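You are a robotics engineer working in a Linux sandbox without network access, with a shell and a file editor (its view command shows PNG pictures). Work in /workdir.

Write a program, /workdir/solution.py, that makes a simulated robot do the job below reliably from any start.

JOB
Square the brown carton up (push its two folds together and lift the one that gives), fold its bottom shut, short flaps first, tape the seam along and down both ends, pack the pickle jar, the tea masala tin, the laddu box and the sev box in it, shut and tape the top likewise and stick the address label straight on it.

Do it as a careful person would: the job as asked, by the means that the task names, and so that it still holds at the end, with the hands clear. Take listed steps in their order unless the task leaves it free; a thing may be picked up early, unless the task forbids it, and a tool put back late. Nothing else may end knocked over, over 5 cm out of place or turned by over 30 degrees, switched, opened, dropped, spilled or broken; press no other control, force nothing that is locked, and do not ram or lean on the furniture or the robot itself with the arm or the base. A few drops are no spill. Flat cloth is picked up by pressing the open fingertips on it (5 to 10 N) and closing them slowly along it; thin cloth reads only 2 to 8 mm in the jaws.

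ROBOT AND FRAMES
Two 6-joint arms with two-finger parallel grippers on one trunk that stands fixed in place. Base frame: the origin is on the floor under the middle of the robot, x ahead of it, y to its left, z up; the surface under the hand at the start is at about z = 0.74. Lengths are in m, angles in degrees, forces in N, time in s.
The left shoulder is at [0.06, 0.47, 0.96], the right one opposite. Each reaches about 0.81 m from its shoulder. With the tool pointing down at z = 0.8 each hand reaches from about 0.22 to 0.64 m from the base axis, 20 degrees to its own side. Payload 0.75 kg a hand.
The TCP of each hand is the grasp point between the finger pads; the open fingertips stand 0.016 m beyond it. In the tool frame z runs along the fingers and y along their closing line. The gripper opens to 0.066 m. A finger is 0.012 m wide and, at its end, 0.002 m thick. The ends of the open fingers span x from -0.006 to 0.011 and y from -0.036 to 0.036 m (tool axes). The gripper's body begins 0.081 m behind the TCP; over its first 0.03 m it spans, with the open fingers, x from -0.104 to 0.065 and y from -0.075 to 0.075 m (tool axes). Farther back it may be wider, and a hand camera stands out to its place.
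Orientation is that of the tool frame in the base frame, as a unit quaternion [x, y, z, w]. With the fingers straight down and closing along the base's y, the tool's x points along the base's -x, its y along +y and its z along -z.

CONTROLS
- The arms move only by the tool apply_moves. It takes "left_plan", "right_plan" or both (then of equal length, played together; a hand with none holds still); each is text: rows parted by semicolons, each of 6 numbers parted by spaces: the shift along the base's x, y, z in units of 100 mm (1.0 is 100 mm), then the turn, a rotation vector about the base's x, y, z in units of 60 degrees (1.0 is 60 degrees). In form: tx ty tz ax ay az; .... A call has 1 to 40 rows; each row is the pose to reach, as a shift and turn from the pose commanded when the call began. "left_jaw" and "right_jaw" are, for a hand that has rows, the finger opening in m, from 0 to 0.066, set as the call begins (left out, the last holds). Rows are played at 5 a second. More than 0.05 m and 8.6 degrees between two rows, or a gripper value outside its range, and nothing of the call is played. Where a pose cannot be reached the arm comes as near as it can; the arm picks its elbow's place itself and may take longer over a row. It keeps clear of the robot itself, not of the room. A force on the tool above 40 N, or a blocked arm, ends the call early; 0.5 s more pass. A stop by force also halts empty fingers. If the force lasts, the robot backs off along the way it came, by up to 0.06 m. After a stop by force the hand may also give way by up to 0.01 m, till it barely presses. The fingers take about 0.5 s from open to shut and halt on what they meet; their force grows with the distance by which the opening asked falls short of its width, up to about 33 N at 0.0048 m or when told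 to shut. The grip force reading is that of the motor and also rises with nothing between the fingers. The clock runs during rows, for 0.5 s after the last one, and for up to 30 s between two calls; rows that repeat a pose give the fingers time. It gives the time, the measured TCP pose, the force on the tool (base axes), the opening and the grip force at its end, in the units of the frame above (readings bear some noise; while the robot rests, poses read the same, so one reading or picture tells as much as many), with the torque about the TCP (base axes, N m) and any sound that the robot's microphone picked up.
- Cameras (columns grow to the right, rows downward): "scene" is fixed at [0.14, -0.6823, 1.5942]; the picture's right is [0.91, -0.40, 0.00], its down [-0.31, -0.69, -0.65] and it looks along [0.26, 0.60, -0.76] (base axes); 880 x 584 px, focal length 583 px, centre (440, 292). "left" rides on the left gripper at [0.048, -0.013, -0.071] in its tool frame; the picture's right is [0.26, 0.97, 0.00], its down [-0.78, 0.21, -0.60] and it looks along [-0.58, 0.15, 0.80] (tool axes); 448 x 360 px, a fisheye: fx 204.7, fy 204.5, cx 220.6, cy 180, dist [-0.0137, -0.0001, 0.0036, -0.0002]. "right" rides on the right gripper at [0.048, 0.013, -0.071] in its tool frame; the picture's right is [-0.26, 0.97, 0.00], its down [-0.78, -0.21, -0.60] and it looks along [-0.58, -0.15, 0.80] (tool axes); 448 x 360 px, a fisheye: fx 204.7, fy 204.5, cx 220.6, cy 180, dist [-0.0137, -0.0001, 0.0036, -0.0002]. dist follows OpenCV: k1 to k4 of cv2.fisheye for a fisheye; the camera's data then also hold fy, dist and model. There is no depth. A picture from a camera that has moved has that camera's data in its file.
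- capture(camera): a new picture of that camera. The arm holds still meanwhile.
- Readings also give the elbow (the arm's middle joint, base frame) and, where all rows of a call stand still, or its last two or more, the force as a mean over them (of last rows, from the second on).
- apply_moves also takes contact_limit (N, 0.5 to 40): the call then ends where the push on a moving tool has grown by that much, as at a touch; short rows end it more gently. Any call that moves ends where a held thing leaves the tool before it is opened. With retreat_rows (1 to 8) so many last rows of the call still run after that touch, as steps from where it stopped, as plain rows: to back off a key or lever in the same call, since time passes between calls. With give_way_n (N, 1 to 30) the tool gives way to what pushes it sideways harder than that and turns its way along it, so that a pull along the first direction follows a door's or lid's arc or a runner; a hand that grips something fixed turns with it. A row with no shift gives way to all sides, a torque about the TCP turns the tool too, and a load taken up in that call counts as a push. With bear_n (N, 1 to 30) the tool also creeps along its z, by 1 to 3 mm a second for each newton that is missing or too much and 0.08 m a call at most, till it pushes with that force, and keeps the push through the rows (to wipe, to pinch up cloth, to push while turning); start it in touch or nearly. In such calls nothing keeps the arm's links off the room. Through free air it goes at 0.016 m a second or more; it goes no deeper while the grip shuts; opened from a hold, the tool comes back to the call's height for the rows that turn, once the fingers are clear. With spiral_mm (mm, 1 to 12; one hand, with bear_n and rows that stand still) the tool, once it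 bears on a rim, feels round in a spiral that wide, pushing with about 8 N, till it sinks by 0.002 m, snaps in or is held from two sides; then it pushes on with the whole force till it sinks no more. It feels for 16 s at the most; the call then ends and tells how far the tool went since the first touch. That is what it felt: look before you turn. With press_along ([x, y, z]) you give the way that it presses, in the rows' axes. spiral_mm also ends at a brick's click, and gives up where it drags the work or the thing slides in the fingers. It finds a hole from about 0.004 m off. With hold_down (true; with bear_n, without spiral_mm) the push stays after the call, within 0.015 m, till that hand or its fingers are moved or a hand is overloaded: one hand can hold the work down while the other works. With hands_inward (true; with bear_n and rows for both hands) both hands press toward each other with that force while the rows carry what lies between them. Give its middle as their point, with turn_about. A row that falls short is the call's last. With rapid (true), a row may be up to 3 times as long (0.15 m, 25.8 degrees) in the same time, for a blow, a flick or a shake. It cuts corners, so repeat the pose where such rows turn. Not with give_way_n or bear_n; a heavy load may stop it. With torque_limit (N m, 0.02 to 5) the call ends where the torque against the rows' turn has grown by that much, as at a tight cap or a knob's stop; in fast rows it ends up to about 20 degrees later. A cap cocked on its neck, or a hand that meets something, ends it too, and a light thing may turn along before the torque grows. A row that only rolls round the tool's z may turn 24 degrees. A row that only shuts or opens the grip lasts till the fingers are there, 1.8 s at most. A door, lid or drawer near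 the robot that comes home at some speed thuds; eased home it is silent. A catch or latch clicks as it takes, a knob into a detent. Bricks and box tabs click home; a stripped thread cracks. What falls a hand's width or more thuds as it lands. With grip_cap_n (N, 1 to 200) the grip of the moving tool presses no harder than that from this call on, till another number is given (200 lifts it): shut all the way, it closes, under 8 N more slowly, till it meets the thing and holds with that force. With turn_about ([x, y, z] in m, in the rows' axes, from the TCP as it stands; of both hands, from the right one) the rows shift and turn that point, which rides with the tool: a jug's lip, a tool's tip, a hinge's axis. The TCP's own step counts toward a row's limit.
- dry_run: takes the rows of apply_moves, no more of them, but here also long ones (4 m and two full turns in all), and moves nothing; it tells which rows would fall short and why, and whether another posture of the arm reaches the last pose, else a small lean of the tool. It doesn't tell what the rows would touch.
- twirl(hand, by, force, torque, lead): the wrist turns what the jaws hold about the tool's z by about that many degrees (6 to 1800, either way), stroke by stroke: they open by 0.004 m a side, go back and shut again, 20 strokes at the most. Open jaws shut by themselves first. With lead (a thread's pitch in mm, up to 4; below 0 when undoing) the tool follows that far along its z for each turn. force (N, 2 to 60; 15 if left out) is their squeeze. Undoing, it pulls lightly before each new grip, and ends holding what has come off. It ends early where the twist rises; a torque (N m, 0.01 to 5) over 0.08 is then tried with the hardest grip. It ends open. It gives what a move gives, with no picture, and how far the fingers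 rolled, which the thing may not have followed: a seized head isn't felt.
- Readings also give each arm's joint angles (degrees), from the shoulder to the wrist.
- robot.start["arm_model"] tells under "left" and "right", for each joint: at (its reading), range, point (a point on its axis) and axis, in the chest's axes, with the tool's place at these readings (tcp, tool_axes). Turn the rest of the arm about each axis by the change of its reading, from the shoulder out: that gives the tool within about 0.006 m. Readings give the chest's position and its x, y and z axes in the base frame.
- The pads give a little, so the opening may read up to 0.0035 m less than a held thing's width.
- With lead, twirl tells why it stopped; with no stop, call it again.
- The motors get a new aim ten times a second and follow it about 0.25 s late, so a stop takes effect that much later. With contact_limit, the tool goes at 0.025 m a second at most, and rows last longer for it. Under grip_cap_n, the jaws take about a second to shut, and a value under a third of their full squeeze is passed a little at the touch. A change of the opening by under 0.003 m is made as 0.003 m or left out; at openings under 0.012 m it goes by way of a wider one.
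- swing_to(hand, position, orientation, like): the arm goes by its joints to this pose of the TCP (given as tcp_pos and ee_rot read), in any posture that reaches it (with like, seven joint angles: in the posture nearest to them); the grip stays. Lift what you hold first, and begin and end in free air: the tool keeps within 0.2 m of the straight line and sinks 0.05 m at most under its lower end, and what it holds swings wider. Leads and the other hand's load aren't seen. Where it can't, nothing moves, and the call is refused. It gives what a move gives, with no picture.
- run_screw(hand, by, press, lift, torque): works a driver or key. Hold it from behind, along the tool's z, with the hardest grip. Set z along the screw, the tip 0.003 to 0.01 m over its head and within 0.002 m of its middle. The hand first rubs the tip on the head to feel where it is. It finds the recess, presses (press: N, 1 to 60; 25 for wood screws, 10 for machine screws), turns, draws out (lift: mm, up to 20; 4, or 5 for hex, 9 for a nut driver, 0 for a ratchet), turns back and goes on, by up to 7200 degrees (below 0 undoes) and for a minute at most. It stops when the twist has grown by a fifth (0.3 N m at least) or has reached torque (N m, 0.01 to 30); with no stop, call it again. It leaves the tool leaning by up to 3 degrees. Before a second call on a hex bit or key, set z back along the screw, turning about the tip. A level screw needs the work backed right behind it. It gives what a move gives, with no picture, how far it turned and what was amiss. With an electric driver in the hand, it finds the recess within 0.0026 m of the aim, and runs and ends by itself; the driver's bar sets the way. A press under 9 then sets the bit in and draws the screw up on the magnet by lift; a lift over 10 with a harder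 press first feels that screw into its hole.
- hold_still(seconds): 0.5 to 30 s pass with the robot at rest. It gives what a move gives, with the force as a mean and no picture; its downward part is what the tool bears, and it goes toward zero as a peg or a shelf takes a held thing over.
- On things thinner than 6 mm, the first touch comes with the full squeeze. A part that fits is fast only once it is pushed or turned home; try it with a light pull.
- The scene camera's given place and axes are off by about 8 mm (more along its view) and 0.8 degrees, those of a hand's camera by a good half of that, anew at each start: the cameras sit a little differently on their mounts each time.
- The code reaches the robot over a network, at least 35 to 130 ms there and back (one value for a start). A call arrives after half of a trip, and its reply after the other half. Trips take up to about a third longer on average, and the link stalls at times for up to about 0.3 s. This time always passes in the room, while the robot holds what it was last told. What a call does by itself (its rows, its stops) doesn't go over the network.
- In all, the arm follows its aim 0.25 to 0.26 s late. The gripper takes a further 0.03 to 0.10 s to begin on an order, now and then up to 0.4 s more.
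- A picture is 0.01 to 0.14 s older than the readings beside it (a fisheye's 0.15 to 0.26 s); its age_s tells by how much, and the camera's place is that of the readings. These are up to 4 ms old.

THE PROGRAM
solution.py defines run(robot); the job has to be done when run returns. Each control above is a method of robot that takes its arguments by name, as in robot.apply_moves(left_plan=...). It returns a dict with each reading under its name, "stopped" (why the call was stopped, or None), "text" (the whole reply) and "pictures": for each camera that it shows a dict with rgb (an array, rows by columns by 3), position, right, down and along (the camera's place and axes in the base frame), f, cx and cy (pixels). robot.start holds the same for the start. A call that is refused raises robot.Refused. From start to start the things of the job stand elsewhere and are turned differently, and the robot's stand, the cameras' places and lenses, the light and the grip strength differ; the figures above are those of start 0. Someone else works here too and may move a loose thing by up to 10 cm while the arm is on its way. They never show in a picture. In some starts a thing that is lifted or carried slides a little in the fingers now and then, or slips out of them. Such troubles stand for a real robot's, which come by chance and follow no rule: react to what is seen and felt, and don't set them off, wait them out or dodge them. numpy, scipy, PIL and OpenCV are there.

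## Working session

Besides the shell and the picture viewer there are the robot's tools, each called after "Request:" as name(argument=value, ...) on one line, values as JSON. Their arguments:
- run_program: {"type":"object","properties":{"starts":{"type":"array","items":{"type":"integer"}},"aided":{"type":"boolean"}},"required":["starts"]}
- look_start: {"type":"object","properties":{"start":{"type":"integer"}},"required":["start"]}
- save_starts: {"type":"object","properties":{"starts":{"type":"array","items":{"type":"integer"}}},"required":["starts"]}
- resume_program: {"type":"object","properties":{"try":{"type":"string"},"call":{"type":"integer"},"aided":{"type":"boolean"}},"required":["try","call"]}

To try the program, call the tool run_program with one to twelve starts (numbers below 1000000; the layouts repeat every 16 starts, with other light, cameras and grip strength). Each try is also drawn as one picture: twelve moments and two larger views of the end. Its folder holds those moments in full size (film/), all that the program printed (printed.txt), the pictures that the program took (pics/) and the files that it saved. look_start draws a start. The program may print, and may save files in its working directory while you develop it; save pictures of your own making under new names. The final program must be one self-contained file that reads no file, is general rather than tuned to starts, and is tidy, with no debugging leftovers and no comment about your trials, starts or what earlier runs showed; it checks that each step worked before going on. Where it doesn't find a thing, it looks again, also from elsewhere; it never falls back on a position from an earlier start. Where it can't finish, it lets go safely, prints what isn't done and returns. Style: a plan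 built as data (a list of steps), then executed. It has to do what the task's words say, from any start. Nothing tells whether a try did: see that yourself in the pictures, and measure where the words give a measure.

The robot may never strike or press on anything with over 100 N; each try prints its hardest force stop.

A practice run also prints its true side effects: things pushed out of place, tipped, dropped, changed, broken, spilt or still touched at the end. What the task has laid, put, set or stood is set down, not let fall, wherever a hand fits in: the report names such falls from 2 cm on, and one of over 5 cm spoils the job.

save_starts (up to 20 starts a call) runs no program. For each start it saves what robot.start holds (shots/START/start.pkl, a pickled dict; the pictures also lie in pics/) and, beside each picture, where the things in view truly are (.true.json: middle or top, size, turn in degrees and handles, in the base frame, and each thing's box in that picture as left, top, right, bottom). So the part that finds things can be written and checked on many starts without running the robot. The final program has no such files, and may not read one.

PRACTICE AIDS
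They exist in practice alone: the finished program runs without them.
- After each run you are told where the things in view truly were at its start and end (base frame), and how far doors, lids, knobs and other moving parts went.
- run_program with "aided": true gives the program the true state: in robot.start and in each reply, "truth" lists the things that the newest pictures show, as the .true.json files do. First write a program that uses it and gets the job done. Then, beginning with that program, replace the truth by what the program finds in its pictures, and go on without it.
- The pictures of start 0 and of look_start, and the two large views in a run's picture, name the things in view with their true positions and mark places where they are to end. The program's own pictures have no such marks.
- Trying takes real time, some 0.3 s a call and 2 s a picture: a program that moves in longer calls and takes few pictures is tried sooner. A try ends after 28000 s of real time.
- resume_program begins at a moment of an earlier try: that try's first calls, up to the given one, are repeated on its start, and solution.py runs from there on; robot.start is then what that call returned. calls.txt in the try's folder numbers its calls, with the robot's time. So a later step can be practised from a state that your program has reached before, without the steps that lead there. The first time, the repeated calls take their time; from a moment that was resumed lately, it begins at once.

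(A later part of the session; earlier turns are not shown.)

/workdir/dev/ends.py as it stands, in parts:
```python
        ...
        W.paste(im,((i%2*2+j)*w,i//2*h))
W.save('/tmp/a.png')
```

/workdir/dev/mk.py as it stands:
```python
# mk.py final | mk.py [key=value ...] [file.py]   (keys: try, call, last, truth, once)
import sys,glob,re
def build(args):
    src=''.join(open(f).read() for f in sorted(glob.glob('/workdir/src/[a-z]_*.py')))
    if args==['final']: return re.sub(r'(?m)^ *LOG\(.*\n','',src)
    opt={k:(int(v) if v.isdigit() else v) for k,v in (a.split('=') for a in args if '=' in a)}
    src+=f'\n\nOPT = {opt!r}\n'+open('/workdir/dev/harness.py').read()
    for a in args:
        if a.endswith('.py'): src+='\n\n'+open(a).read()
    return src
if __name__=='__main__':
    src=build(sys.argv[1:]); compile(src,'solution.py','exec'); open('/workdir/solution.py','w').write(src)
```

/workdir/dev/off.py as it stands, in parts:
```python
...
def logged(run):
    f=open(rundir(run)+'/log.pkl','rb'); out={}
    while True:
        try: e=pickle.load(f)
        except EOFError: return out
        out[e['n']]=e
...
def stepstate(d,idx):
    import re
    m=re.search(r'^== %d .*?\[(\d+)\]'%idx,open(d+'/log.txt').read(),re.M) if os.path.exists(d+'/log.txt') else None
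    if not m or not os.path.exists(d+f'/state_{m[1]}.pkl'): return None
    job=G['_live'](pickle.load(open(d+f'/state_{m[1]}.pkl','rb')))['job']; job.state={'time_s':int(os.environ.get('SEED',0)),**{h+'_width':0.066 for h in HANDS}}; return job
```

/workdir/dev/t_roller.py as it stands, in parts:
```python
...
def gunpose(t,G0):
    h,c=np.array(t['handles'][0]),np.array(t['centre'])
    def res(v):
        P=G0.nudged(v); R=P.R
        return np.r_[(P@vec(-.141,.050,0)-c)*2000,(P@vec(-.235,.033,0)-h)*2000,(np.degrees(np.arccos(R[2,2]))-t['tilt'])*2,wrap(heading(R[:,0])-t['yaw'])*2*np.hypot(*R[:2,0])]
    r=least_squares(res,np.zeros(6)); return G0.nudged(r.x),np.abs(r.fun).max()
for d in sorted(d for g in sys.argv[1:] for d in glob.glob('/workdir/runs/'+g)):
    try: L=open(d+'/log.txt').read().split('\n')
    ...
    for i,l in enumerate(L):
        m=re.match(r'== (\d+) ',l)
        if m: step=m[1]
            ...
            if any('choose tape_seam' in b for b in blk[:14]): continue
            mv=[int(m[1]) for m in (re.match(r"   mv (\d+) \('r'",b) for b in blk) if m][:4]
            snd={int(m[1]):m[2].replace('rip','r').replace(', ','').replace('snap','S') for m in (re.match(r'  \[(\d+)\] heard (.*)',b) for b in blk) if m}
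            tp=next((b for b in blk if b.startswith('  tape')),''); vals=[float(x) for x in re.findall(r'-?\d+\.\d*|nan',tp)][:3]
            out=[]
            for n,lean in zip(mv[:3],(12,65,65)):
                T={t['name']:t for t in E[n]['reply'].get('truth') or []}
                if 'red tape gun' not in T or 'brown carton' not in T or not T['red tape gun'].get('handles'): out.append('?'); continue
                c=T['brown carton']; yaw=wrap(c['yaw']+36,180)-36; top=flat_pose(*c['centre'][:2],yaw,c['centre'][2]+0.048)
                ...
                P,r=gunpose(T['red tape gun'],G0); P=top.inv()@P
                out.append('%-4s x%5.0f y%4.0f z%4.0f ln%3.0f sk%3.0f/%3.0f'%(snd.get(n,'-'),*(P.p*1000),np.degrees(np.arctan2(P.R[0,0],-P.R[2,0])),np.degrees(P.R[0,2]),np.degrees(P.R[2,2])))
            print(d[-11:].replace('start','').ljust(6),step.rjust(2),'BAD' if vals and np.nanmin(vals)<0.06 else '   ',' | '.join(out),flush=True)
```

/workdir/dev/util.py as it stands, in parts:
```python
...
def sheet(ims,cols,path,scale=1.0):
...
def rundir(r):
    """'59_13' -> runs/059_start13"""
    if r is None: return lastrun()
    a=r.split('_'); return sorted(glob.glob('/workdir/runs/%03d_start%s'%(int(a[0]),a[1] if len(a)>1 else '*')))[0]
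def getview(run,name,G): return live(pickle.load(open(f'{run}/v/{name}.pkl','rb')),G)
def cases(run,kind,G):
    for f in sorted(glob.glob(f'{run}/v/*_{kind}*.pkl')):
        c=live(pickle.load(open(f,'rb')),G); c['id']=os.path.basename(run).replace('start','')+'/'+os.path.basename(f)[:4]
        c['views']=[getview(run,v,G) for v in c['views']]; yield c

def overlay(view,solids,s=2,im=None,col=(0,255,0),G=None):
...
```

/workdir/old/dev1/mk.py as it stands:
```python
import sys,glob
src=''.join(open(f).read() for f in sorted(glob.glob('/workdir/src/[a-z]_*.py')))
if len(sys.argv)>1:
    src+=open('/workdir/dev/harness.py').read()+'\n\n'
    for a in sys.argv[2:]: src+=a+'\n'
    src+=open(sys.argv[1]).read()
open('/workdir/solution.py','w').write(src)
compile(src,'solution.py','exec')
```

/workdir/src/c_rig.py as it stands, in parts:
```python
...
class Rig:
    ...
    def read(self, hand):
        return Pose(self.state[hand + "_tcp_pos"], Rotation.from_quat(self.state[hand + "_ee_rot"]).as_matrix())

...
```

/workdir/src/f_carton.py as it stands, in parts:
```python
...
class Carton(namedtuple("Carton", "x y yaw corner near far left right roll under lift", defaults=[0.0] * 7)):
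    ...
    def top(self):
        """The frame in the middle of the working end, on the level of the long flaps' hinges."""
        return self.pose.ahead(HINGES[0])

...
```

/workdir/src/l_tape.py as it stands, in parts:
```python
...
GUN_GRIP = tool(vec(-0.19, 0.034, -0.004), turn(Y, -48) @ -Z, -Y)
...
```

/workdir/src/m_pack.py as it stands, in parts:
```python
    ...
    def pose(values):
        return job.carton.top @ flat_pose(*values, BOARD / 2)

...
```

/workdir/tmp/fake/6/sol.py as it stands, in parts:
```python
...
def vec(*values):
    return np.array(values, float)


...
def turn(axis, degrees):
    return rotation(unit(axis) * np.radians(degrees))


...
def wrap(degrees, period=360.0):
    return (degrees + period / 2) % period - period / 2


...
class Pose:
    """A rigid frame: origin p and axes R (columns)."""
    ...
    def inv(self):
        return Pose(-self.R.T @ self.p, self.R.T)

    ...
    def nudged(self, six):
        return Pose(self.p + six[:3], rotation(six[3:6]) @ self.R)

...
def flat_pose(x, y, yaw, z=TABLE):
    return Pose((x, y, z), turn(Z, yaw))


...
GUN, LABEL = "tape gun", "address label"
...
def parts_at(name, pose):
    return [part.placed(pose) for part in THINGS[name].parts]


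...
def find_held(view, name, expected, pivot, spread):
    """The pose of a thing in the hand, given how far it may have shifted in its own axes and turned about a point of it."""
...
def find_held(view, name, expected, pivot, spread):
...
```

```bash
cd /workdir/dev; sed -e "s/zip(mv\[:3\],(12,65,65))/zip(mv[1:4],(65,65,65))/" -e "s/out.append('%-4s x%5.0f y%4.0f/out.append('cy%4.0f '%yaw+'%-4s x%5.0f y%4.0f/" -e "s/' | '.join(out)/' | '.join(out),[re.findall(r'-?\\\\d+\\\\.\\\\d*',b)[2] for b in blk if b.startswith('  swerve')][:2]/" t_roller.py > t_roller2.py; python3 t_roller2.py '094_*' 2>&1 | cut -c1-220; python3 t_roller2.py '093_*' 2>&1 | cut -c1-220
```

```text
94_200  8     cy -31 -    x -132 y  70 z  31 ln 62 sk -1/  1 | cy -31 r    x -138 y  69 z  -5 ln 61 sk -3/ -1 | cy -29 r    x -118 y  75 z -52 ln 58 sk -1/ -2 ['0.8', '1.8']
94_200 24     cy -35 r    x -134 y -88 z  28 ln 62 sk -4/  3 | cy -35 r    x -143 y -71 z  -8 ln 60 sk -0/ -0 | cy -35 rSr  x -118 y -72 z -52 ln 57 sk  1/ -4 ['15.3', '-2.']
94_202  8     cy -34 -    x -131 y  80 z  25 ln 61 sk  2/ -2 | cy -33 r    x -140 y  71 z  -7 ln 62 sk -2/  1 | cy -31 r    x -117 y  73 z -52 ln 60 sk -3/ -1 ['-10.7', '-1.4']
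94_202 24     cy -34 -    x -144 y -76 z  20 ln 59 sk -1/  1 | cy -34 r    x -144 y -74 z  -7 ln 61 sk -0/  1 | cy -34 rSr  x -120 y -74 z -53 ln 58 sk  0/  0 ['0.', '0.']
94_203  8     cy -34 -    x -137 y  73 z  34 ln 61 sk -0/  1 | cy -34 r    x -135 y  73 z  14 ln 66 sk  1/  1 | cy -33 r    x -120 y  81 z -41 ln 59 sk  2/  0 ['1.4', '1.1']
94_203 24 BAD cy -34 -    x -140 y -83 z  29 ln 61 sk -3/  3 | cy -34 r    x -144 y -72 z  -3 ln 61 sk  5/  5 | cy -34 -    x -120 y -94 z -47 ln 59 sk -2/  6 ['4.7', '-22.3']
94_203 24 BAD cy -34 -    x -143 y -79 z  26 ln 59 sk -2/  3 | cy -34 r    x -147 y -74 z  -6 ln 60 sk  3/  5 | cy -34 -    x -119 y -90 z -48 ln 58 sk  1/  6 ['0.9', '-18.7']
94_203 24     cy -34 -    x -134 y -79 z  35 ln 61 sk -3/  2 | cy -34 r    x -131 y -69 z  14 ln 66 sk  1/  1 | cy -34 r    x -120 y -70 z -43 ln 58 sk  1/  0 ['10.8', '0.']
94_204  8     cy -35 -    x -127 y  74 z  28 ln 61 sk  0/  1 | cy -33 r    x -141 y  72 z  -3 ln 61 sk -1/  5 | cy -32 r    x -119 y  77 z -48 ln 59 sk -2/  1 ['-11.2', '4.2']
94_204 24 BAD cy -38 -    x -136 y -80 z  25 ln 61 sk -3/  3 | cy -38 r    x -144 y -81 z  -6 ln 61 sk -3/  5 | cy -37 -    x -120 y -91 z -49 ln 60 sk -6/  6 ['-2.', '-12.5']
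94_204 24     cy -37 -    x -136 y -83 z  27 ln 61 sk -3/  3 | cy -37 r    x -138 y -70 z  -3 ln 62 sk  2/  2 | cy -36 r    x -120 y -76 z -47 ln 59 sk  0/  2 ['9.3', '-6.7']
94_206  8     cy -36 -    x -137 y  73 z  30 ln 61 sk  0/  0 | cy -34 r    x -143 y  71 z   4 ln 64 sk -1/  2 | cy -32 r    x -119 y  68 z -38 ln 63 sk -1/  4 ['-4.9', '-5.2']
94_206 24     cy -42 -    x -139 y -78 z  26 ln 60 sk  0/  2 | cy -42 r    x -143 y -82 z  -2 ln 61 sk  1/  4 | cy -41 r    x -120 y -79 z -45 ln 59 sk  1/  3 ['-2.6', '-0.']
94_209  8 BAD cy -34 r    x -137 y  72 z  29 ln 62 sk -1/  1 | cy -34 -    x -146 y  56 z  -4 ln 61 sk -2/  7 | cy -33 -    x -119 y  57 z -47 ln 60 sk -3/  6 ['-14.5', '-2.8']
94_209  8     cy -33 -    x -140 y  73 z  27 ln 61 sk -1/  1 | cy -33 r    x -148 y  71 z  -8 ln 60 sk  1/  2 | cy -33 r    x -121 y  68 z -50 ln 59 sk  3/ -0 ['0.5', '-3.7']
94_209 24     cy -36 -    x -134 y -85 z  27 ln 62 sk -4/  3 | cy -36 r    x -141 y -73 z -10 ln 61 sk -0/ -0 | cy -36 rSr  x -119 y -76 z -52 ln 58 sk  1/ -1 ['15.4', '-3.6']
94_210  8 BAD cy -32 -    x -137 y  76 z  31 ln 63 sk  1/ -0 | cy -31 r    x -144 y  70 z   4 ln 65 sk  1/  3 | cy -31 -    x -122 y  58 z -45 ln 61 sk -1/  7 ['-6.8', '-17.4']
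94_210  8     cy -30 -    x -136 y  73 z  26 ln 63 sk -1/  1 | cy -30 r    x -143 y  75 z  -8 ln 61 sk  1/  2 | cy -29 r    x -123 y  71 z -51 ln 60 sk  1/  1 ['-0.', '-7.']
94_211  8     cy -32 r    x -133 y  69 z  27 ln 63 sk -2/  2 | cy -32 r    x -140 y  69 z  -8 ln 62 sk -2/  1 | cy -32 r    x -119 y  73 z -53 ln 59 sk -1/ -5 ['-0.', '3.3']
94_211 24 BAD cy -36 -    x -137 y -90 z  25 ln 61 sk -6/  4 | cy -36 -    x -147 y -94 z -13 ln 59 sk -9/  1 | cy -36 -    x -122 y -97 z -60 ln 56 sk-12/ -1 ['0.', '0.']
94_211 24     cy -36 r    x -134 y -87 z  27 ln 62 sk -4/  4 | cy -36 r    x -143 y -83 z -13 ln 59 sk -5/  0 | cy -36 rSr  x -121 y -86 z -57 ln 56 sk -8/ -3 ['-0.', '-0.']
94_214  8     cy -33 -    x -141 y  68 z  26 ln 61 sk -1/  1 | cy -33 r    x -147 y  70 z  -7 ln 60 sk -0/ -1 | cy -33 r    x -120 y  71 z -51 ln 58 sk -0/ -2 ['4.7', '0.']
94_214 24     cy -40 -    x -143 y -87 z  25 ln 61 sk -4/  2 | cy -40 -    x -149 y -87 z -10 ln 60 sk -4/  2 | cy -40 r    x -121 y -86 z -54 ln 58 sk -5/  0 ['0.', '0.']
94_215  8     cy -37 -    x -138 y  64 z  25 ln 61 sk  1/  1 | cy -37 r    x -142 y  66 z  -5 ln 61 sk  1/  0 | cy -36 r    x -120 y  65 z -54 ln 58 sk -1/ -2 ['3.1', '-3.9']
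94_215 24     cy -36 -    x -137 y -86 z  28 ln 61 sk -4/  3 | cy -36 r    x -141 y -72 z  -2 ln 62 sk  1/  1 | cy -36 rSr  x -120 y -74 z -49 ln 58 sk  1/ -1 ['12.8', '-6.1']
94_216  8     cy -33 -    x -128 y  74 z  29 ln 61 sk -0/ -0 | cy -32 r    x -141 y  77 z  -3 ln 61 sk -1/ -0 | cy -32 r    x -120 y  58 z -47 ln 58 sk -4/  4 ['0.', '-24.3']
94_216 24     cy -35 -    x -130 y -72 z  26 ln 61 sk -1/  0 | cy -35 r    x -140 y -76 z  -7 ln 61 sk -0/ -0 | cy -34 rSr  x -120 y -70 z -50 ln 59 sk  0/ -1 ['-1.8', '-0.']
93_202  8     cy -29 r    x -144 y  76 z -11 ln 60 sk -1/ -0 | cy -28 r    x -119 y  81 z -55 ln 58 sk -1/ -1 | cy -28 S    x -166 y  81 z -53 ln 37 sk -1/ -0 []
93_202 24     cy -37 r    x -143 y -76 z -10 ln 61 sk -2/  1 | cy -37 rSr  x -119 y -71 z -56 ln 58 sk  0/ -1 | cy -37 rS   x -164 y -75 z -55 ln 37 sk -1/  1 []
93_205  8     cy -34 r    x -148 y  69 z  -9 ln 60 sk  0/  2 | cy -34 r    x -121 y  69 z -53 ln 58 sk  1/  1 | cy -34 S    x -168 y  66 z -52 ln 36 sk  0/  2 []
93_205 24     cy -37 r    x -144 y -80 z  -6 ln 61 sk -1/  4 | cy -37 rSr  x -120 y -79 z -52 ln 58 sk -1/  2 | cy -37 S    x -164 y -80 z -49 ln 37 sk -1/  3 []
93_207  8     cy -34 r    x -147 y  69 z -12 ln 60 sk -0/  1 | cy -33 r    x -121 y  73 z -54 ln 58 sk -0/ -0 | cy -33 S    x -167 y  69 z -53 ln 37 sk -2/  1 []
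93_207 24     cy -35 r    x -144 y -79 z -11 ln 60 sk -3/  2 | cy -35 rSr  x -122 y -76 z -54 ln 58 sk -3/ -1 | cy -35 rS   x -167 y -81 z -53 ln 36 sk -5/  2 []
93_208  8     cy -34 r    x -146 y  73 z   2 ln 64 sk -1/  0 | cy -33 r    x -120 y  77 z -41 ln 63 sk -1/ -1 | cy -33 S    x -165 y  75 z -43 ln 41 sk -2/  0 []
93_208 24     cy -40 r    x -148 y -74 z  -5 ln 62 sk -0/  1 | cy -40 rSr  x -120 y -72 z -49 ln 60 sk  0/  0 | cy -40 S    x -168 y -73 z -52 ln 38 sk  0/  1 []
93_209  8     cy -33 r    x -146 y  72 z  -5 ln 61 sk  0/  2 | cy -31 r    x -119 y  76 z -48 ln 60 sk -1/  1 | cy -31 S    x -169 y  76 z -50 ln 38 sk -1/  2 []
93_209 24 BAD cy -37 -    x -144 y -94 z  -8 ln 61 sk -7/  3 | cy -37 -    x -120 y -92 z -52 ln 58 sk -7/  2 | cy -36 S    x -158 y -77 z -49 ln 39 sk -1/  3 []
93_209 24     cy -36 r    x -145 y -80 z  -8 ln 61 sk -2/  4 | cy -36 rSr  x -121 y -75 z -52 ln 59 sk -1/  2 | cy -36 S    x -161 y -79 z -49 ln 39 sk -0/  4 []
93_211  8     cy -28 r    x -145 y  72 z  -8 ln 62 sk -3/  1 | cy -28 r    x -120 y  72 z -50 ln 61 sk -2/  0 | cy -28 S    x -169 y  73 z -50 ln 39 sk -2/  1 []
93_211 24 BAD cy -36 -    x -144 y -89 z -12 ln 60 sk -7/  2 | cy -36 -    x -122 y -89 z -59 ln 56 sk -9/ -2 | cy -36 S    x -159 y -77 z -52 ln 37 sk -1/  2 []
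93_211 24 BAD cy -36 r    x -144 y -88 z -14 ln 59 sk -8/  1 | cy -36 -    x -120 y -88 z -57 ln 57 sk -8/ -2 | cy -36 S    x -155 y -78 z -52 ln 39 sk  0/  2 []
93_211 24     cy -36 rr   x -143 y -85 z -13 ln 60 sk -5/  1 | cy -36 rSr  x -121 y -85 z -59 ln 56 sk -8/ -3 | cy -36 S    x -159 y -77 z -53 ln 37 sk -2/  1 []
93_212  8     cy -29 r    x -146 y  80 z  -2 ln 61 sk  1/  1 | cy -29 r    x -119 y  81 z -47 ln 59 sk  0/ -1 | cy -29 S    x -162 y  79 z -44 ln 39 sk -0/ -0 []
93_212 24     cy -37 r    x -129 y -78 z  10 ln 66 sk -3/  1 | cy -36 r    x -118 y -67 z -46 ln 59 sk  0/  0 | cy -36 SrSrS x -160 y -71 z -45 ln 39 sk -0/  2 []
93_213  8     cy -32 r    x -142 y  73 z  -5 ln 62 sk  2/  1 | cy -31 r    x -119 y  72 z -53 ln 59 sk -0/ -0 | cy -31 S    x -161 y  74 z -49 ln 39 sk  1/  1 []
93_213 24     cy -35 r    x -143 y -75 z  -8 ln 62 sk -0/  3 | cy -35 rSr  x -118 y -75 z -54 ln 60 sk  1/  2 | cy -35 rS   x -163 y -76 z -52 ln 39 sk  0/  3 []
93_214  8     cy -31 r    x -144 y  67 z  -7 ln 60 sk -1/  1 | cy -30 r    x -120 y  71 z -50 ln 58 sk -1/ -0 | cy -30 S    x -169 y  69 z -47 ln 37 sk -2/  1 []
93_214 24 BAD cy -42 rr   x -149 y -91 z -14 ln 59 sk -8/ -1 | cy -42 -    x -122 y -96 z -58 ln 56 sk-12/ -3 | cy -42 S    x -172 y -98 z -53 ln 35 sk-13/  3 []
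93_214 24     cy -42 r    x -145 y -85 z  -8 ln 60 sk -2/  3 | cy -41 rSr  x -121 y -78 z -52 ln 58 sk -2/  2 | cy -41 S    x -167 y -85 z -49 ln 37 sk -2/  4 []
93_217  8     cy -33 rr   x -142 y  70 z -13 ln 61 sk -1/  2 | cy -33 r    x -120 y  68 z -55 ln 59 sk -1/  1 | cy -33 S    x -167 y  66 z -53 ln 38 sk -0/  2 []
93_217 24     cy -36 r    x -142 y -75 z  -7 ln 62 sk -2/  2 | cy -36 rSr  x -121 y -70 z -55 ln 58 sk -0/  0 | cy -36 rS   x -164 y -74 z -54 ln 37 sk -1/  2 []
93_219  8     cy -31 r    x -144 y  69 z  -3 ln 60 sk  1/  2 | cy -30 r    x -120 y  71 z -46 ln 59 sk  1/  1 | cy -30 S    x -167 y  69 z -46 ln 37 sk  1/  2 []
93_219 24     cy -36 r    x -147 y -71 z  -4 ln 61 sk -1/  2 | cy -36 r    x -120 y -70 z -47 ln 58 sk -0/  1 | cy -36 SrS  x -165 y -73 z -46 ln 38 sk -0/  2 []
093_74  8     cy -30 rr   x -133 y  72 z   6 ln 67 sk -4/  0 | cy -28 r    x -120 y  74 z -41 ln 64 sk -5/  0 | cy -28 S    x -164 y  74 z -44 ln 43 sk -6/  1 []
093_74 24     cy -36 r    x -141 y -78 z -11 ln 61 sk -1/  2 | cy -36 rSr  x -118 y -75 z -54 ln 59 sk  1/  1 | cy -36 rS   x -161 y -76 z -54 ln 38 sk  1/  2 []
```

```bash
cd /workdir/dev; cat off.py | head -90; grep -n "def fit_edges" -A40 ../src/d_sight.py; grep -n "def overlap" -A25 ../src/d_sight.py
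```

```text
from util import *
import mk
G={'__name__':'x'}; exec(mk.build([]),G); G['LOG']=lambda *a:None; globals().update({k:v for k,v in G.items() if not k.startswith('__')})
def state(run,n):
    job=G['_live'](pickle.load(open(rundir(run)+f'/state_{n}.pkl','rb')))['job']; job.state={'time_s':int(os.environ.get('SEED',0)),**{h+'_width':0.066 for h in HANDS}}; return job
def fakejob(n):
    job=G['_live'](pickle.load(open(f'/workdir/tmp/fake/{n}/job.pkl','rb')))['job']; job.state={'time_s':int(os.environ.get('SEED',0)),**{h+'_width':0.066 for h in HANDS}}; return job
def logged(run):
    f=open(rundir(run)+'/log.pkl','rb'); out={}
    while True:
        try: e=pickle.load(f)
        except EOFError: return out
        out[e['n']]=e
def contacts(job,hand,k=4):
    q=job.joints(hand)+job.errors[hand].values[:6]; b=job.balls(hand,[q])[0]; out=[]
    for name,solids in job.solids.items():
        for s in solids:
            d=s.distance(b[:,:3])-b[:,3]; out.append((round(d.min()*1000),name,int(d.argmin())))
    return sorted(out)[:k]
def stepstate(d,idx):
    import re
    m=re.search(r'^== %d .*?\[(\d+)\]'%idx,open(d+'/log.txt').read(),re.M) if os.path.exists(d+'/log.txt') else None
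    if not m or not os.path.exists(d+f'/state_{m[1]}.pkl'): return None
    job=G['_live'](pickle.load(open(d+f'/state_{m[1]}.pkl','rb')))['job']; job.state={'time_s':int(os.environ.get('SEED',0)),**{h+'_width':0.066 for h in HANDS}}; return job
137:def fit_edges(views, build, values, spread):
138-    """Adjusts the values from which solids are built till their edges lie on those in the pictures.
139-
140-    Returns them, with the share of the edges in sight that were found in place."""
141-    first, values = np.array(values, float), np.array(values, float)
142-    for reach in (7, 4, 3.5):
143-        finds = [edge_finds(view, build(values), reach) for view in views]
144-        if not all(finds):
145-            return values, 0.0
146-        found, normal, weights = ([np.concatenate([f[k] for f in each]) for each in finds] for k in (2, 3, 4))
147-        weights = np.concatenate(weights)
148-
149-        def gaps(trial):
150-            solids = build(trial)
151-            return np.concatenate([
152-                ((view.project(np.concatenate([solids[f[0]].pose @ f[1] for f in each])) - pixels) * normals).sum(1)
153-                for view, each, pixels, normals in zip(views, finds, found, normal)])
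154-        values = least_squares(lambda trial: np.r_[gaps(trial) * np.nan_to_num(weights), (trial - first) / spread],
155-                               values, loss="cauchy", f_scale=reach / 3, x_scale=spread, max_nfev=8).x
156-    in_place = (np.abs(gaps(values)) < 3.0) & (weights > 0.2)
157-    return values, in_place.sum() / max(np.isfinite(weights).sum(), 12)
80:def overlap(views, solids):
81-    """How much of the pictures the solids account for: pixels of their colour count for them, others against."""
82-    solids = [solid for solid in solids if solid.colour]
83-    corners = [solid.corners() for solid in solids]
84-    colours = list(dict.fromkeys(solid.colour for solid in solids))
85-    total = 0.0
86-    for view in views:
87-        pixels = np.clip(8 * view.project(np.concatenate(corners)) - 4, -3e4, 3e4).astype(np.int32)
88-        painted = np.zeros(view.evidence(colours[0]).shape, np.uint8)
89-        for solid, points in zip(solids, np.split(pixels, np.cumsum([len(c) for c in corners]))):
90-            cv2.fillConvexPoly(painted, cv2.convexHull(points), 1 + colours.index(solid.colour), shift=4)
91-        total += sum(view.evidence(colour)[painted == 1 + i].sum() for i, colour in enumerate(colours))
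92-    return total
93-
94-
95-def climb(score, values, steps):
96-    """Betters the values one at a time, in ever smaller steps."""
97-    values, best = np.array(values, float), score(values)
98-    for size in (1.0, 0.5, 0.25, 0.12):
99-        for _ in range(8):
100-            before = best
101-            for move in np.r_[np.diag(steps), -np.diag(steps)] * size:
102-                trial = score(values + move)
103-                if trial > best:
104-                    values, best = values + move, trial
105-            if best == before:
```

```bash
cd /workdir/dev; cat util.py | head -60; cat > /tmp/t.py <<'E'
from off import *
import re
exec(open('t_roller.py').read().split("for d in sorted")[0].split('\n',1)[1])
tiles=[]
for d in sorted(glob.glob('/workdir/runs/094_*')):
    L=open(d+'/log.txt').read().split('\n')
    name=os.path.basename(d).replace('start','').lstrip('0')
    E=logged(name); step=None; grips=[]; mv=None
    for i,l in enumerate(L):
        m=re.match(r'== (\d+) ',l)
        if m: step=m[1]
        m=re.match(r"   mv (\d+) ",l)
        if m: mv=int(m[1])
        if l.startswith('  grip'):
            grips.append(np.array([float(x) for x in re.findall(r'-?\d+\.\d*',l)][:7]))
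        if l.startswith('  swerve'):
            first=not any(b.startswith('  swerve') for b in L[i-5:i])
            if first: base=grips[-2]; job=stepstate(d,int(step))
            pic=sorted(glob.glob(d+'/pics/%04d_right.png'%(mv+1)))
            if not pic: print('no pic',mv); continue
            v=getview(d,'%04d_right'%(mv+1),G)
            r=E[mv+1]['reply']
            hand=Pose(r['right_tcp_pos'],Rotation.from_quat(r['right_ee_rot']).as_matrix())
            grip=GUN_GRIP.nudged(base[:6]/np.repeat([1000,57.3],3))
            err=job.errors['right']
            print(name,step,first,base[4],grips[-1][[0,4,6]],l.split()[-4:-3], type(v), [k for k in dir(err) if k[0]!='_'] if not tiles else ''); tiles.append(1)
            break
    break
E
PYTHONPATH=/workdir/dev:$PYTHONPATH python3 /tmp/t.py; sed -n 1,110p ../src/c_rig.py
```

```text
import sys,json,pickle,glob,os
sys.path.insert(0,'/workdir/src')
import numpy as np, cv2
from PIL import Image
np.set_printoptions(precision=4,suppress=True,linewidth=200)
def load_src(files=None):
    g={}
    for f in sorted(glob.glob('/workdir/src/[a-z]_*.py')):
        if files and os.path.basename(f)[0] not in files: continue
        exec(compile(open(f).read(),f,'exec'),g)
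    g={k:v for k,v in g.items() if not k.startswith('__')}
    return g
def loadpic(path):
    d=json.load(open(path[:-4]+'.json')); d['rgb']=np.array(Image.open(path).convert('RGB')); return d
def truth(start):
    T={}
    for c in ['scene','left','right']:
        for t in json.load(open(f'/workdir/shots/{start}/pics/000_{c}.true.json'))['things']: T[t['name']]=t
    return T
def sheet(ims,cols,path,scale=1.0):
    ims=[np.array(Image.open(i).convert('RGB')) if isinstance(i,str) else i for i in ims]
    ims=[cv2.resize(i,None,fx=scale,fy=scale,interpolation=cv2.INTER_CUBIC if scale>1 else cv2.INTER_AREA) if scale!=1 else i for i in ims]
    h=max(i.shape[0] for i in ims); w=max(i.shape[1] for i in ims)
    rows=(len(ims)+cols-1)//cols
    W=np.zeros((rows*h,cols*w,3),np.uint8)
    for k,i in enumerate(ims):
        if i.ndim==2: i=np.dstack([i]*3)
        W[k//cols*h:k//cols*h+i.shape[0],k%cols*w:k%cols*w+i.shape[1]]=i
    Image.fromarray(W).save(path)
def draw(view,segs,s=2,col=(0,255,0),im=None,pose=None):
    if im is None: im=cv2.resize(view.rgb,None,fx=s,fy=s,interpolation=cv2.INTER_CUBIC)
    for a,b in segs:
        P=np.linspace(a,b,12); q=(view.project(P,pose)+0.5)*s-0.5
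        cv2.polylines(im,[np.round(np.clip(q,-1e4,1e4)*16).astype(np.int32)],False,col,1,cv2.LINE_AA,4)
    return im
def lastrun(k=1): return sorted(glob.glob('/workdir/runs/*'),key=lambda p:(int(os.path.basename(p).split('_')[0]),os.path.getmtime(p)))[-k]
def live(o,G):
    if isinstance(o,dict):
        if '__carton__' in o: return G['Carton'](*o['__carton__'])
        d={k:live(v,G) for k,v in o.items() if k!='__cls__'}
        if '__cls__' in o:
            if 'cylinder' in d: d['rounding'] = d['half'][0] if d.pop('cylinder') else 0.0
            obj=object.__new__(G[o['__cls__']]); obj.__dict__.update(d); return obj
        return d
    if isinstance(o,(list,tuple)): return type(o)(live(v,G) for v in o)
    return o
def views(run,G):
    return {os.path.basename(f)[:-4]:live(pickle.load(open(f,'rb')),G) for f in sorted(glob.glob(run+'/v/*.pkl')) if f[:-4].split('_')[-1] in ('left','right','scene')}
def rundir(r):
    """'59_13' -> runs/059_start13"""
    if r is None: return lastrun()
    a=r.split('_'); return sorted(glob.glob('/workdir/runs/%03d_start%s'%(int(a[0]),a[1] if len(a)>1 else '*')))[0]
def getview(run,name,G): return live(pickle.load(open(f'{run}/v/{name}.pkl','rb')),G)
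def cases(run,kind,G):
    for f in sorted(glob.glob(f'{run}/v/*_{kind}*.pkl')):
        c=live(pickle.load(open(f,'rb')),G); c['id']=os.path.basename(run).replace('start','')+'/'+os.path.basename(f)[:4]
        c['views']=[getview(run,v,G) for v in c['views']]; yield c

def overlay(view,solids,s=2,im=None,col=(0,255,0),G=None):
    if im is None:
no pic 191
no pic 193
no pic 411
no pic 413


def friction_band(q):
    """How far each joint's order must lead its angle, in degrees, to move it backward and forward."""
    lever = (np.linalg.norm(UPPER_ARM) * np.sin(np.radians(q[1] + 11.2)) + FOREARM * np.sin(np.radians(q[1] + q[2]))) / 0.55
    half = vec(0.25, 0.4 + 1.0 * lever, 0.55, 0.22, 0.3, 0.2)
    middle = vec(0, -0.6 * lever, 0, 0, 0, 0)
    return middle - half, middle + half


AMPLE, CRAMPED = 0.02, -0.008

# A part of a hand's way: its poses, the opening of its jaws, the things its fingers may meet and those left out of account.
Leg = namedtuple("Leg", "poses width touch ignore", defaults=[(), ()])


class Rig:
    """Moves the two arms along paths given in true coordinates, and takes pictures."""

    def __init__(self, robot):
        self.robot = robot
        self.state = robot.start
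        self.errors = {hand: ArmErrors(hand) for hand in HANDS}
        self.aim, self.wish, self.lead = {}, {}, {hand: np.zeros(6) for hand in HANDS}
        self.load = {hand: np.zeros((0, 4)) for hand in HANDS}
        self.solids = {"table": [block((0.7, 0, TABLE - 0.1), (1.04, 2.0, 0.2))],
                       "trunk": [block((-0.1, 0, 0.63), (0.55, 1.4, 0.41))],
                       "leaflet": [block((0.1, 0, 0.15), (0.2, 0.5, 0.34)).placed(Pose((0.61, 0, TABLE), turn(Y, 30)))]}
        for hand in HANDS:
            self.sync(hand)

    def read(self, hand):
        return Pose(self.state[hand + "_tcp_pos"], Rotation.from_quat(self.state[hand + "_ee_rot"]).as_matrix())

    def joints(self, hand):
        return np.delete(np.array(self.state[hand + "_joint angles"], float), 2)

    def width(self, hand):
        return self.state[hand + "_width"]

    def force(self, hand):
        return np.array(self.state[hand + "_ft_force"], float)

    def pose(self, hand):
        """Where the tool truly is."""
        return self.errors[hand].true_pose(self.read(hand), self.joints(hand))

    def true_joints(self, hand):
        return self.wish[hand] + self.errors[hand].values[:6]

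    def goal(self, hand):
        """Where the tool was last told to be."""
        return chain(hand, self.true_joints(hand))[2]

    def sync(self, hand):
        """Takes the arm's present place as the one it was told, so that the next move makes up for the rest."""
        self.wish[hand] = joints_for(hand, self.read(hand))[0]
        self.aim[hand] = chain(hand, self.wish[hand] + self.lead[hand])[2]

    def move(self, left=None, right=None, speed=0.12, spin=35.0, jaws=None, rest=0, by_joints=False, free=True,
             **options):
        """Takes the hands through waypoints in step with each other.

        free names the hands that end in free air (True: all that move)."""
        ways = {hand: [way] if isinstance(way, Pose) else list(way)
                for hand, way in zip(HANDS, (left, right)) if way is not None}
        free = list(ways) if free is True else free or ()
        for hand in jaws or ():
            ways.setdefault(hand, [self.goal(hand)])
        count = max(len(way) for way in ways.values())
        ways = {hand: [self.goal(hand)] + way + [way[-1]] * (count - len(way)) for hand, way in ways.items()}
        rows = self._orders(self._paced(ways, min(speed / 5, 0.04), min(spin / 5, 7.0), by_joints))
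        rows += [rows[-1]] * rest
        options.update({hand + "_jaw": float(np.clip(width, 0, 0.066)) for hand, width in (jaws or {}).items()})
        size = int(np.ceil(len(rows) / np.ceil(len(rows) / 40)))
        for first in range(0, len(rows), size):
            self._play(rows[first:first + size], options)
        LOG('   mv', self.robot.n, *[(h[0], (self.goal(h).to(self.pose(h)) * np.repeat([1000, 57.3], 3)).round(0).astype(int).tolist(), self.force(h).round(0).astype(int).tolist()) for h in ways])
        for hand in free:
            self.sync(hand)

    def wait(self, seconds):
        self.state = self.robot.hold_still(seconds=seconds)

    def balls(self, hand, angles=None, width=None):
        """The balls that cover an arm and its load at each of a series of true joint angles."""
        angles = [self.true_joints(hand)] if angles is None else angles
        on_tool = np.r_[self.load[hand], hand_balls(hand, self.width(hand) if width is None else width)]
        return np.array([arm_balls(hand, q, on_tool) for q in angles])

    def gaps(self, balls, touch=(), ignore=()):
        """For each set of balls, its least gap to the things in the room. Fingers and load may touch some of them."""
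        least = np.full(len(balls), 1.0)
        for name, solids in self.solids.items():
            part = balls[:, -BEHIND_FINGERS:] if name in touch else balls
            for solid in solids if name not in ignore else ():
                least = np.minimum(least, (solid.distance(part[..., :3]) - part[..., 3]).min(1))
        return least

    def leeway(self, hand, angles):
        """How many degrees true joint angles, and their readings, keep from the joints' limits."""
        both = np.array([angles, angles - self.errors[hand].values[:6]])
        return min((both - JOINT_RANGE[:, 0]).min(), (JOINT_RANGE[:, 1] - both).min())

    def ease(self, hand, poses):
        """The joint angles along poses, and how far they keep from all limits, reckoned as a length."""
        angles, spare = (np.array(part) for part in zip(*(joints_for(hand, pose) for pose in poses)))
        limits = min(self.leeway(hand, angles) - 2, angles[:, 4].min() - 15, 60 - np.abs(np.diff(angles, axis=0)).max(initial=0))
        return angles, min(0.6 * (spare.min() - 0.004), 0.002 * limits)
```

```bash
cd /workdir/dev; ls ../runs/094_start203/v | grep -E "^03[789]"; grep -n "find_held" mk.py *.py | head -5; cat > /tmp/t.py <<'E'
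from off import *
c=next(cases(rundir('94_203'),'held',G),None) or next(cases(rundir('94_203'),'find_held',G),None)
print(c.keys() if c else None)
E
PYTHONPATH=/workdir/dev:$PYTHONPATH python3 /tmp/t.py; grep -n "def view" -A16 ../src/c_rig.py; grep -n -A5 -B5 "held" devtail.py 2>/dev/null | head -40; ls
```

```text
0373_heldtap.pkl
0373_right.pkl
0384_heldtap.pkl
0384_right.pkl
0386_heldtap.pkl
0386_right.pkl
0393_heldtap.pkl
0393_right.pkl
0398_findtap.pkl
0398_right.pkl
harness.py:185:_held = find_held
harness.py:188:def find_held(view, name, expected, pivot, spread):
t_gun.py:9:    else: P,q=find_held(v,GUN,c['expected'],GUN_GRIP.p,vec(0.008, 0.002, 0.006, 0.02, 0.06, 0.01))
dict_keys(['views', 'name', 'expected', 'spread', 'truth', 'found', 'id'])
295:    def view(self, camera):
296-        view = View(self.robot.capture(camera=camera)["pictures"][camera])
297-        if camera in HANDS:
298-            view.read, view.joints = view.pose, self.joints(camera)
299-            view.pose = self.errors[camera].true_camera(view.read, view.joints)
300-        for hand in HANDS:
301-            q = self.joints(hand) + self.errors[hand].values[:6]
302-            view.hide(arm_balls(hand, q, hand_balls(hand, self.width(hand))) + (0, 0, 0, 0.004))
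303-        return view
allfake.sh
dry.py
e_lab.py
e_lab2.py
e_nopin.py
ed.py
ends.py
fails
fake.py
harness.py
lay2.py
layouts.pkl
lg
mk.py
mklay.py
off.py
reg.py
regcmp.py
rl.py
show.py
summ.sh
t_col.py
t_ev.py
t_find.py
t_fk.py
t_fl.py
t_fl2.py
t_fv.py
t_gun.py
t_gun2.py
t_hug.py
t_k.py
t_lay.py
t_roller.py
t_roller2.py
t_spread.py
t_station.py
t_station2.py
t_tape.py
t_things.py
t_track.py
util.py
v
```

```bash
cd /workdir/dev; cat > /tmp/t.py <<'E'
from off import *
import re
exec(open('t_roller.py').read().split("for d in sorted")[0].split('\n',1)[1])
tiles=[]
for d in sorted(glob.glob('/workdir/runs/094_*')):
    L=open(d+'/log.txt').read().split('\n')
    name=os.path.basename(d).replace('start','').lstrip('0')
    E=logged(name); step=None; mv=None
    C={int(c['id'][-4:]):c for c in cases(d,'held',G)}
    for i,l in enumerate(L):
        m=re.match(r'== (\d+) ',l)
        if m: step=m[1]
        m=re.match(r"   mv (\d+) ",l)
        if m: mv=int(m[1])
        if l.startswith('  swerve') and not any(b.startswith('  swerve') for b in L[i-5:i]):
            c=C[mv+1]; v=c['views'][0]; ex=c['expected']
            T={t['name']:t for t in E[mv+1]['reply']['truth']}
            ct=T['brown carton']; yaw=wrap(ct['yaw']+36,180)-36; top=flat_pose(*ct['centre'][:2],yaw,ct['centre'][2]+0.048)
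            nose=turn(Y,-62)@-Z; G0=top@Pose((-0.11,0,0),np.column_stack([nose,np.cross(-Y,nose),-Y]))
            P,r=gunpose(T['red tape gun'],G0); P=top.inv()@P
            off=P.p[1]*1000+(72 if step=='24' else -72)
            res=[]
            for sp in (vec(0.008, 0.002, 0.006, 0.02, 0.06, 0.01),vec(0.002, 0.001, 0.002, 0.02, 0.06, 0.005),vec(0.001, 0.001, 0.001, 0.005, 0.06, 0.003)):
                p,q=find_held(v,GUN,ex,GUN_GRIP.p,sp)
                dd=(ex.inv()@p); res.append('%6.1f (x%4.0f) q%.2f'%(dd.p[2]*1000,dd.p[0]*1000,q))
            print(name,step.rjust(2),'off %4.0f'%off,l.split()[-4],res,flush=True)
            if step=='24' and len(tiles)<8: tiles.append(overlay(v,parts_at(GUN,ex),s=1,G=G))
sheet(tiles,4,'/tmp/a.png')
E
PYTHONPATH=/workdir/dev:$PYTHONPATH python3 /tmp/t.py
```

```text
94_200  8 off   -2 -0.8 ['   0.8 (x   8) q0.52', '   3.6 (x   4) q0.62', '   3.1 (x   4) q0.69']
94_200 24 off  -16 -0.4 ['  15.3 (x   5) q0.40', '  16.5 (x   6) q0.40', '  17.0 (x   3) q0.53']
94_202  8 off    7 -0. [' -10.7 (x   2) q0.55', '  -9.5 (x  -0) q0.58', '  -9.6 (x   1) q0.61']
94_202 24 off   -4 0. ['   1.6 (x  12) q0.34', '   5.3 (x   2) q0.53', '   6.4 (x   3) q0.61']
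94_203  8 off    1 0.3 ['   1.4 (x   6) q0.62', '   1.5 (x   4) q0.69', '   1.2 (x   4) q0.61']
94_203 24 off  -11 3.3 ['   4.7 (x  12) q0.50', '   5.5 (x   6) q0.52', '  12.3 (x   3) q0.63']
94_203 24 off   -7 3.7 ['   0.9 (x  11) q0.50', '   2.8 (x   6) q0.57', '   9.7 (x   4) q0.58']
94_203 24 off   -8 1.1 ['  10.8 (x   6) q0.52', '  10.5 (x   6) q0.56', '  14.8 (x   3) q0.65']
94_204  8 off    2 1.9 [' -11.2 (x  16) q0.47', '  -0.3 (x   7) q0.55', '  -0.9 (x   4) q0.54']
94_204 24 off   -8 0.3 ['  -2.0 (x  24) q0.41', '   8.4 (x   8) q0.46', '  11.9 (x   4) q0.50']
94_204 24 off  -11 -0.1 ['   9.3 (x   7) q0.47', '   8.4 (x   8) q0.45', '  11.6 (x   5) q0.50']
94_206  8 off    1 1.7 ['  -4.9 (x   9) q0.65', '  -4.6 (x   3) q0.63', '  -2.1 (x   2) q0.69']
94_206 24 off   -6 2.7 ['  -2.6 (x   9) q0.41', '  -0.4 (x   7) q0.43', '   3.4 (x   4) q0.61']
94_209  8 off   -0 3.5 [' -14.5 (x  25) q0.49', '   0.8 (x   4) q0.66', '   1.2 (x   3) q0.75']
94_209  8 off    1 0.8 ['   0.5 (x   7) q0.64', '   1.0 (x   5) q0.69', '   1.2 (x   4) q0.75']
94_209 24 off  -13 -0. ['  15.4 (x   9) q0.62', '  15.0 (x   7) q0.60', '  14.7 (x   6) q0.59']
94_210  8 off    4 3.1 ['  -6.8 (x   9) q0.42', '  -3.3 (x   3) q0.62', '  -2.2 (x   3) q0.64']
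94_210  8 off    1 -0. [' -12.5 (x  17) q0.40', '   0.5 (x   4) q0.63', '   1.0 (x   4) q0.64']
94_211  8 off   -3 -0. ['   5.4 (x   8) q0.38', '   5.1 (x   5) q0.48', '   3.3 (x   5) q0.52']
94_211 24 off  -18 0. ['  19.4 (x   8) q0.36', '  21.4 (x   5) q0.40', '  20.6 (x   3) q0.46']
94_211 24 off  -15 -0. ['  16.7 (x   8) q0.37', '  17.2 (x   5) q0.52', '  15.2 (x   3) q0.54']
94_214  8 off   -4 -1.2 ['   4.7 (x   5) q0.52', '   4.4 (x   4) q0.51', '   3.5 (x   2) q0.52']
94_214 24 off  -15 0. ['   5.7 (x  47) q0.25', '  16.1 (x   3) q0.36', '  18.0 (x   1) q0.40']
94_215  8 off   -8 -0.9 ['   3.1 (x   6) q0.53', '   4.0 (x   6) q0.60', '   4.3 (x   3) q0.57']
94_215 24 off  -14 -0.3 ['  12.8 (x   7) q0.49', '  14.7 (x   5) q0.48', '  16.3 (x   2) q0.60']
94_216  8 off    2 0. ['  -5.1 (x  15) q0.32', '  -1.7 (x   2) q0.50', '  -0.5 (x   3) q0.51']
94_216 24 off   -0 -0.3 ['  -1.8 (x  18) q0.43', '   2.1 (x  11) q0.51', '   0.4 (x   8) q0.49']
```

View /tmp/a.png

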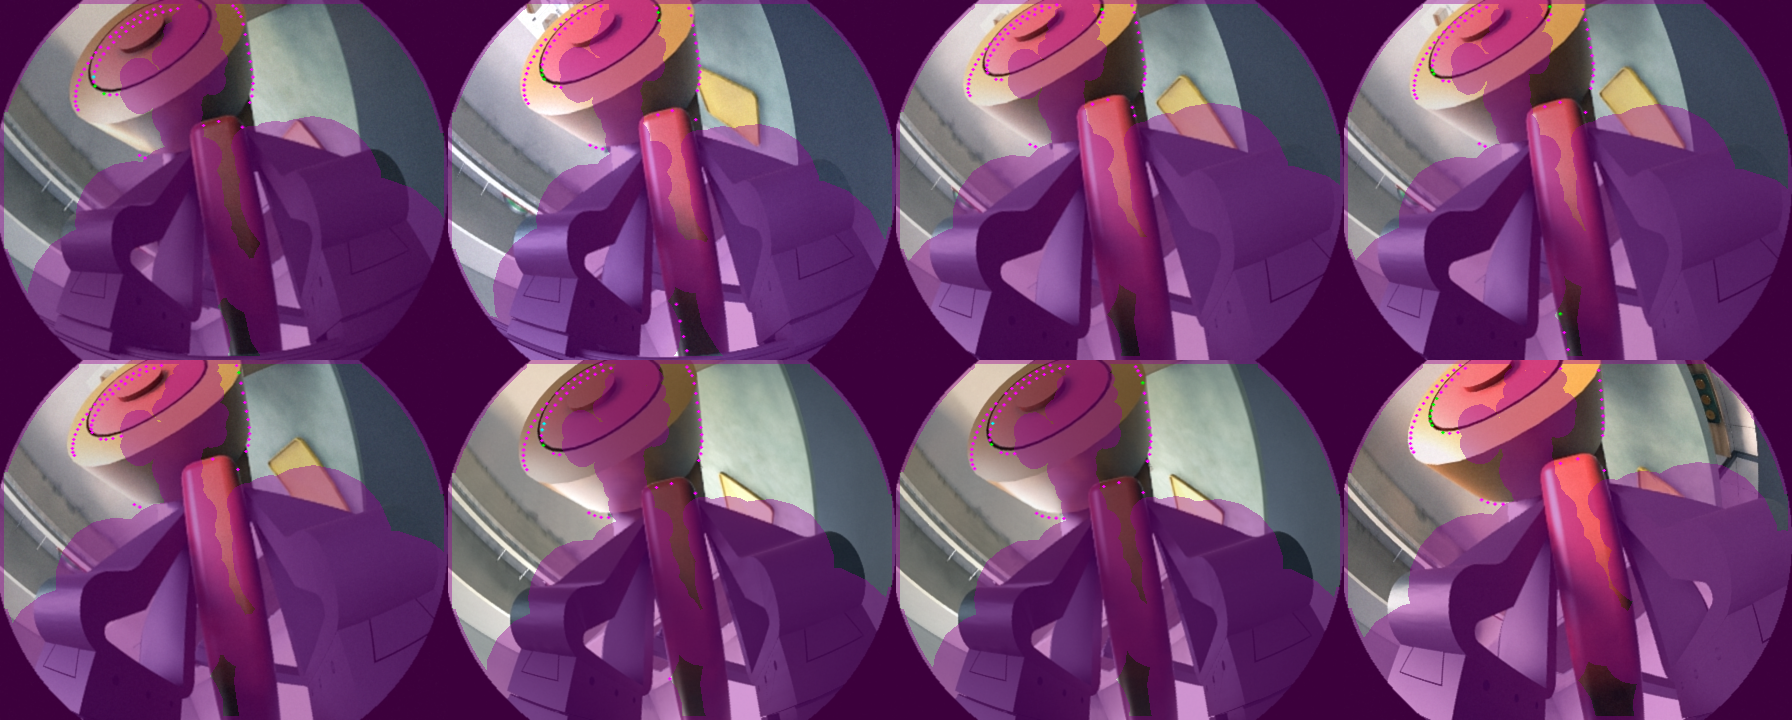

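```bash
cd /workdir/dev; cat > /tmp/t.py <<'E'
from off import *
import re
exec(open('t_roller.py').read().split("for d in sorted")[0].split('\n',1)[1])
sp=vec(0.001, 0.001, 0.001, 0.005, 0.06, 0.003)
for d in sorted(glob.glob('/workdir/runs/094_*')):
    L=open(d+'/log.txt').read().split('\n')
    name=os.path.basename(d).replace('start','').lstrip('0')
    E=logged(name); step=None; mv=None
    C={int(c['id'][-4:]):c for c in cases(d,'held',G)}
    for i,l in enumerate(L):
        m=re.match(r'== (\d+) ',l)
        if m: step=m[1]
        m=re.match(r"   mv (\d+) ",l)
        if m: mv=int(m[1])
        if l.startswith('  swerve'):
            first=not any(b.startswith('  swerve') for b in L[i-5:i])
            c=C[mv+1]; v=c['views'][0]
            if first: rel=v.pose.inv()@c['expected']; rel0=rel
            ex=v.pose@rel
            T={t['name']:t for t in E[mv+1]['reply']['truth']}
            ct=T['brown carton']; yaw=wrap(ct['yaw']+36,180)-36; top=flat_pose(*ct['centre'][:2],yaw,ct['centre'][2]+0.048)
            nose=turn(Y,-62)@-Z; G0=top@Pose((-0.11,0,0),np.column_stack([nose,np.cross(-Y,nose),-Y]))
            P,r=gunpose(T['red tape gun'],G0); P=top.inv()@P
            off=P.p[1]*1000+(72 if step=='24' else -72)
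            p,q=find_held(v,GUN,ex,GUN_GRIP.p,sp)
            tot=((v.pose@rel0).inv()@p).p[2]*1000
            if first: applied=float(re.findall(r'-?\d+\.\d*',l)[2]); print(name,step.rjust(2),'off %4.0f swerve %5.1f q%.2f applied %5.1f'%(off,tot,q,applied),end=' | '); rel=v.pose.inv()@p
            else: print('off %4.0f  without correction %4.0f  total swerve %5.1f q%.2f'%(off,off-applied,tot,q),flush=True)
E
PYTHONPATH=/workdir/dev:$PYTHONPATH python3 /tmp/t.py
```

```text
94_200  8 off   -2 swerve   3.1 q0.69 applied   0.8 | off   -3  without correction   -4  total swerve  10.4 q0.42
94_200 24 off  -16 swerve  17.0 q0.53 applied  15.3 | off    1  without correction  -14  total swerve  16.5 q0.39
94_202  8 off    7 swerve  -9.6 q0.61 applied -10.7 | off   -1  without correction   10  total swerve -10.9 q0.66
94_202 24 off   -4 swerve   6.4 q0.61 applied   0.0 | off   -2  without correction   -2  total swerve   6.8 q0.59
94_203  8 off    1 swerve   1.2 q0.61 applied   1.4 | off    1  without correction   -0  total swerve   3.2 q0.59
94_203 24 off  -11 swerve  12.3 q0.63 applied   4.7 | off   -0  without correction   -5  total swerve   2.5 q0.45
94_203 24 off   -7 swerve   9.7 q0.58 applied   0.9 | off   -2  without correction   -3  total swerve   2.3 q0.43
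94_203 24 off   -8 swerve  14.8 q0.65 applied  10.8 | off    3  without correction   -8  total swerve  15.2 q0.62
94_204  8 off    2 swerve  -0.9 q0.54 applied -11.2 | off   -0  without correction   11  total swerve -10.9 q0.55
94_204 24 off   -8 swerve  11.9 q0.50 applied  -2.0 | off   -9  without correction   -7  total swerve   5.0 q0.41
94_204 24 off  -11 swerve  11.6 q0.50 applied   9.3 | off    2  without correction   -7  total swerve   4.0 q0.38
94_206  8 off    1 swerve  -2.1 q0.69 applied  -4.9 | off   -1  without correction    4  total swerve  -1.6 q0.63
94_206 24 off   -6 swerve   3.4 q0.61 applied  -2.6 | off  -10  without correction   -8  total swerve   2.2 q0.40
94_209  8 off   -0 swerve   1.2 q0.75 applied -14.5 | off  -16  without correction   -1  total swerve  -3.4 q0.47
94_209  8 off    1 swerve   1.2 q0.75 applied   0.5 | off   -1  without correction   -1  total swerve   0.4 q0.61
94_209 24 off  -13 swerve  14.7 q0.59 applied  15.4 | off   -1  without correction  -17  total swerve  15.1 q0.59
94_210  8 off    4 swerve  -2.2 q0.64 applied  -6.8 | off   -2  without correction    5  total swerve  -1.3 q0.60
94_210  8 off    1 swerve   1.0 q0.64 applied  -0.0 | off    3  without correction    3  total swerve  -2.8 q0.49
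94_211  8 off   -3 swerve   3.3 q0.52 applied  -0.0 | off   -1  without correction   -1  total swerve   2.9 q0.47
94_211 24 off  -18 swerve  20.6 q0.46 applied   0.0 | off  -22  without correction  -22  total swerve  24.6 q0.11
94_211 24 off  -15 swerve  15.2 q0.54 applied  -0.0 | off  -11  without correction  -11  total swerve  12.2 q0.20
94_214  8 off   -4 swerve   3.5 q0.52 applied   4.7 | off   -2  without correction   -7  total swerve   4.6 q0.38
94_214 24 off  -15 swerve  18.0 q0.40 applied   0.0 | off  -15  without correction  -15  total swerve  15.3 q0.14
94_215  8 off   -8 swerve   4.3 q0.57 applied   3.1 | off   -6  without correction   -9  total swerve   2.0 q0.55
94_215 24 off  -14 swerve  16.3 q0.60 applied  12.8 | off    0  without correction  -13  total swerve  11.4 q0.48
94_216  8 off    2 swerve  -0.5 q0.51 applied   0.0 | off    5  without correction    5  total swerve  -2.5 q0.41
94_216 24 off   -0 swerve   0.4 q0.49 applied  -1.8 | off   -4  without correction   -2  total swerve  -2.3 q0.37
```

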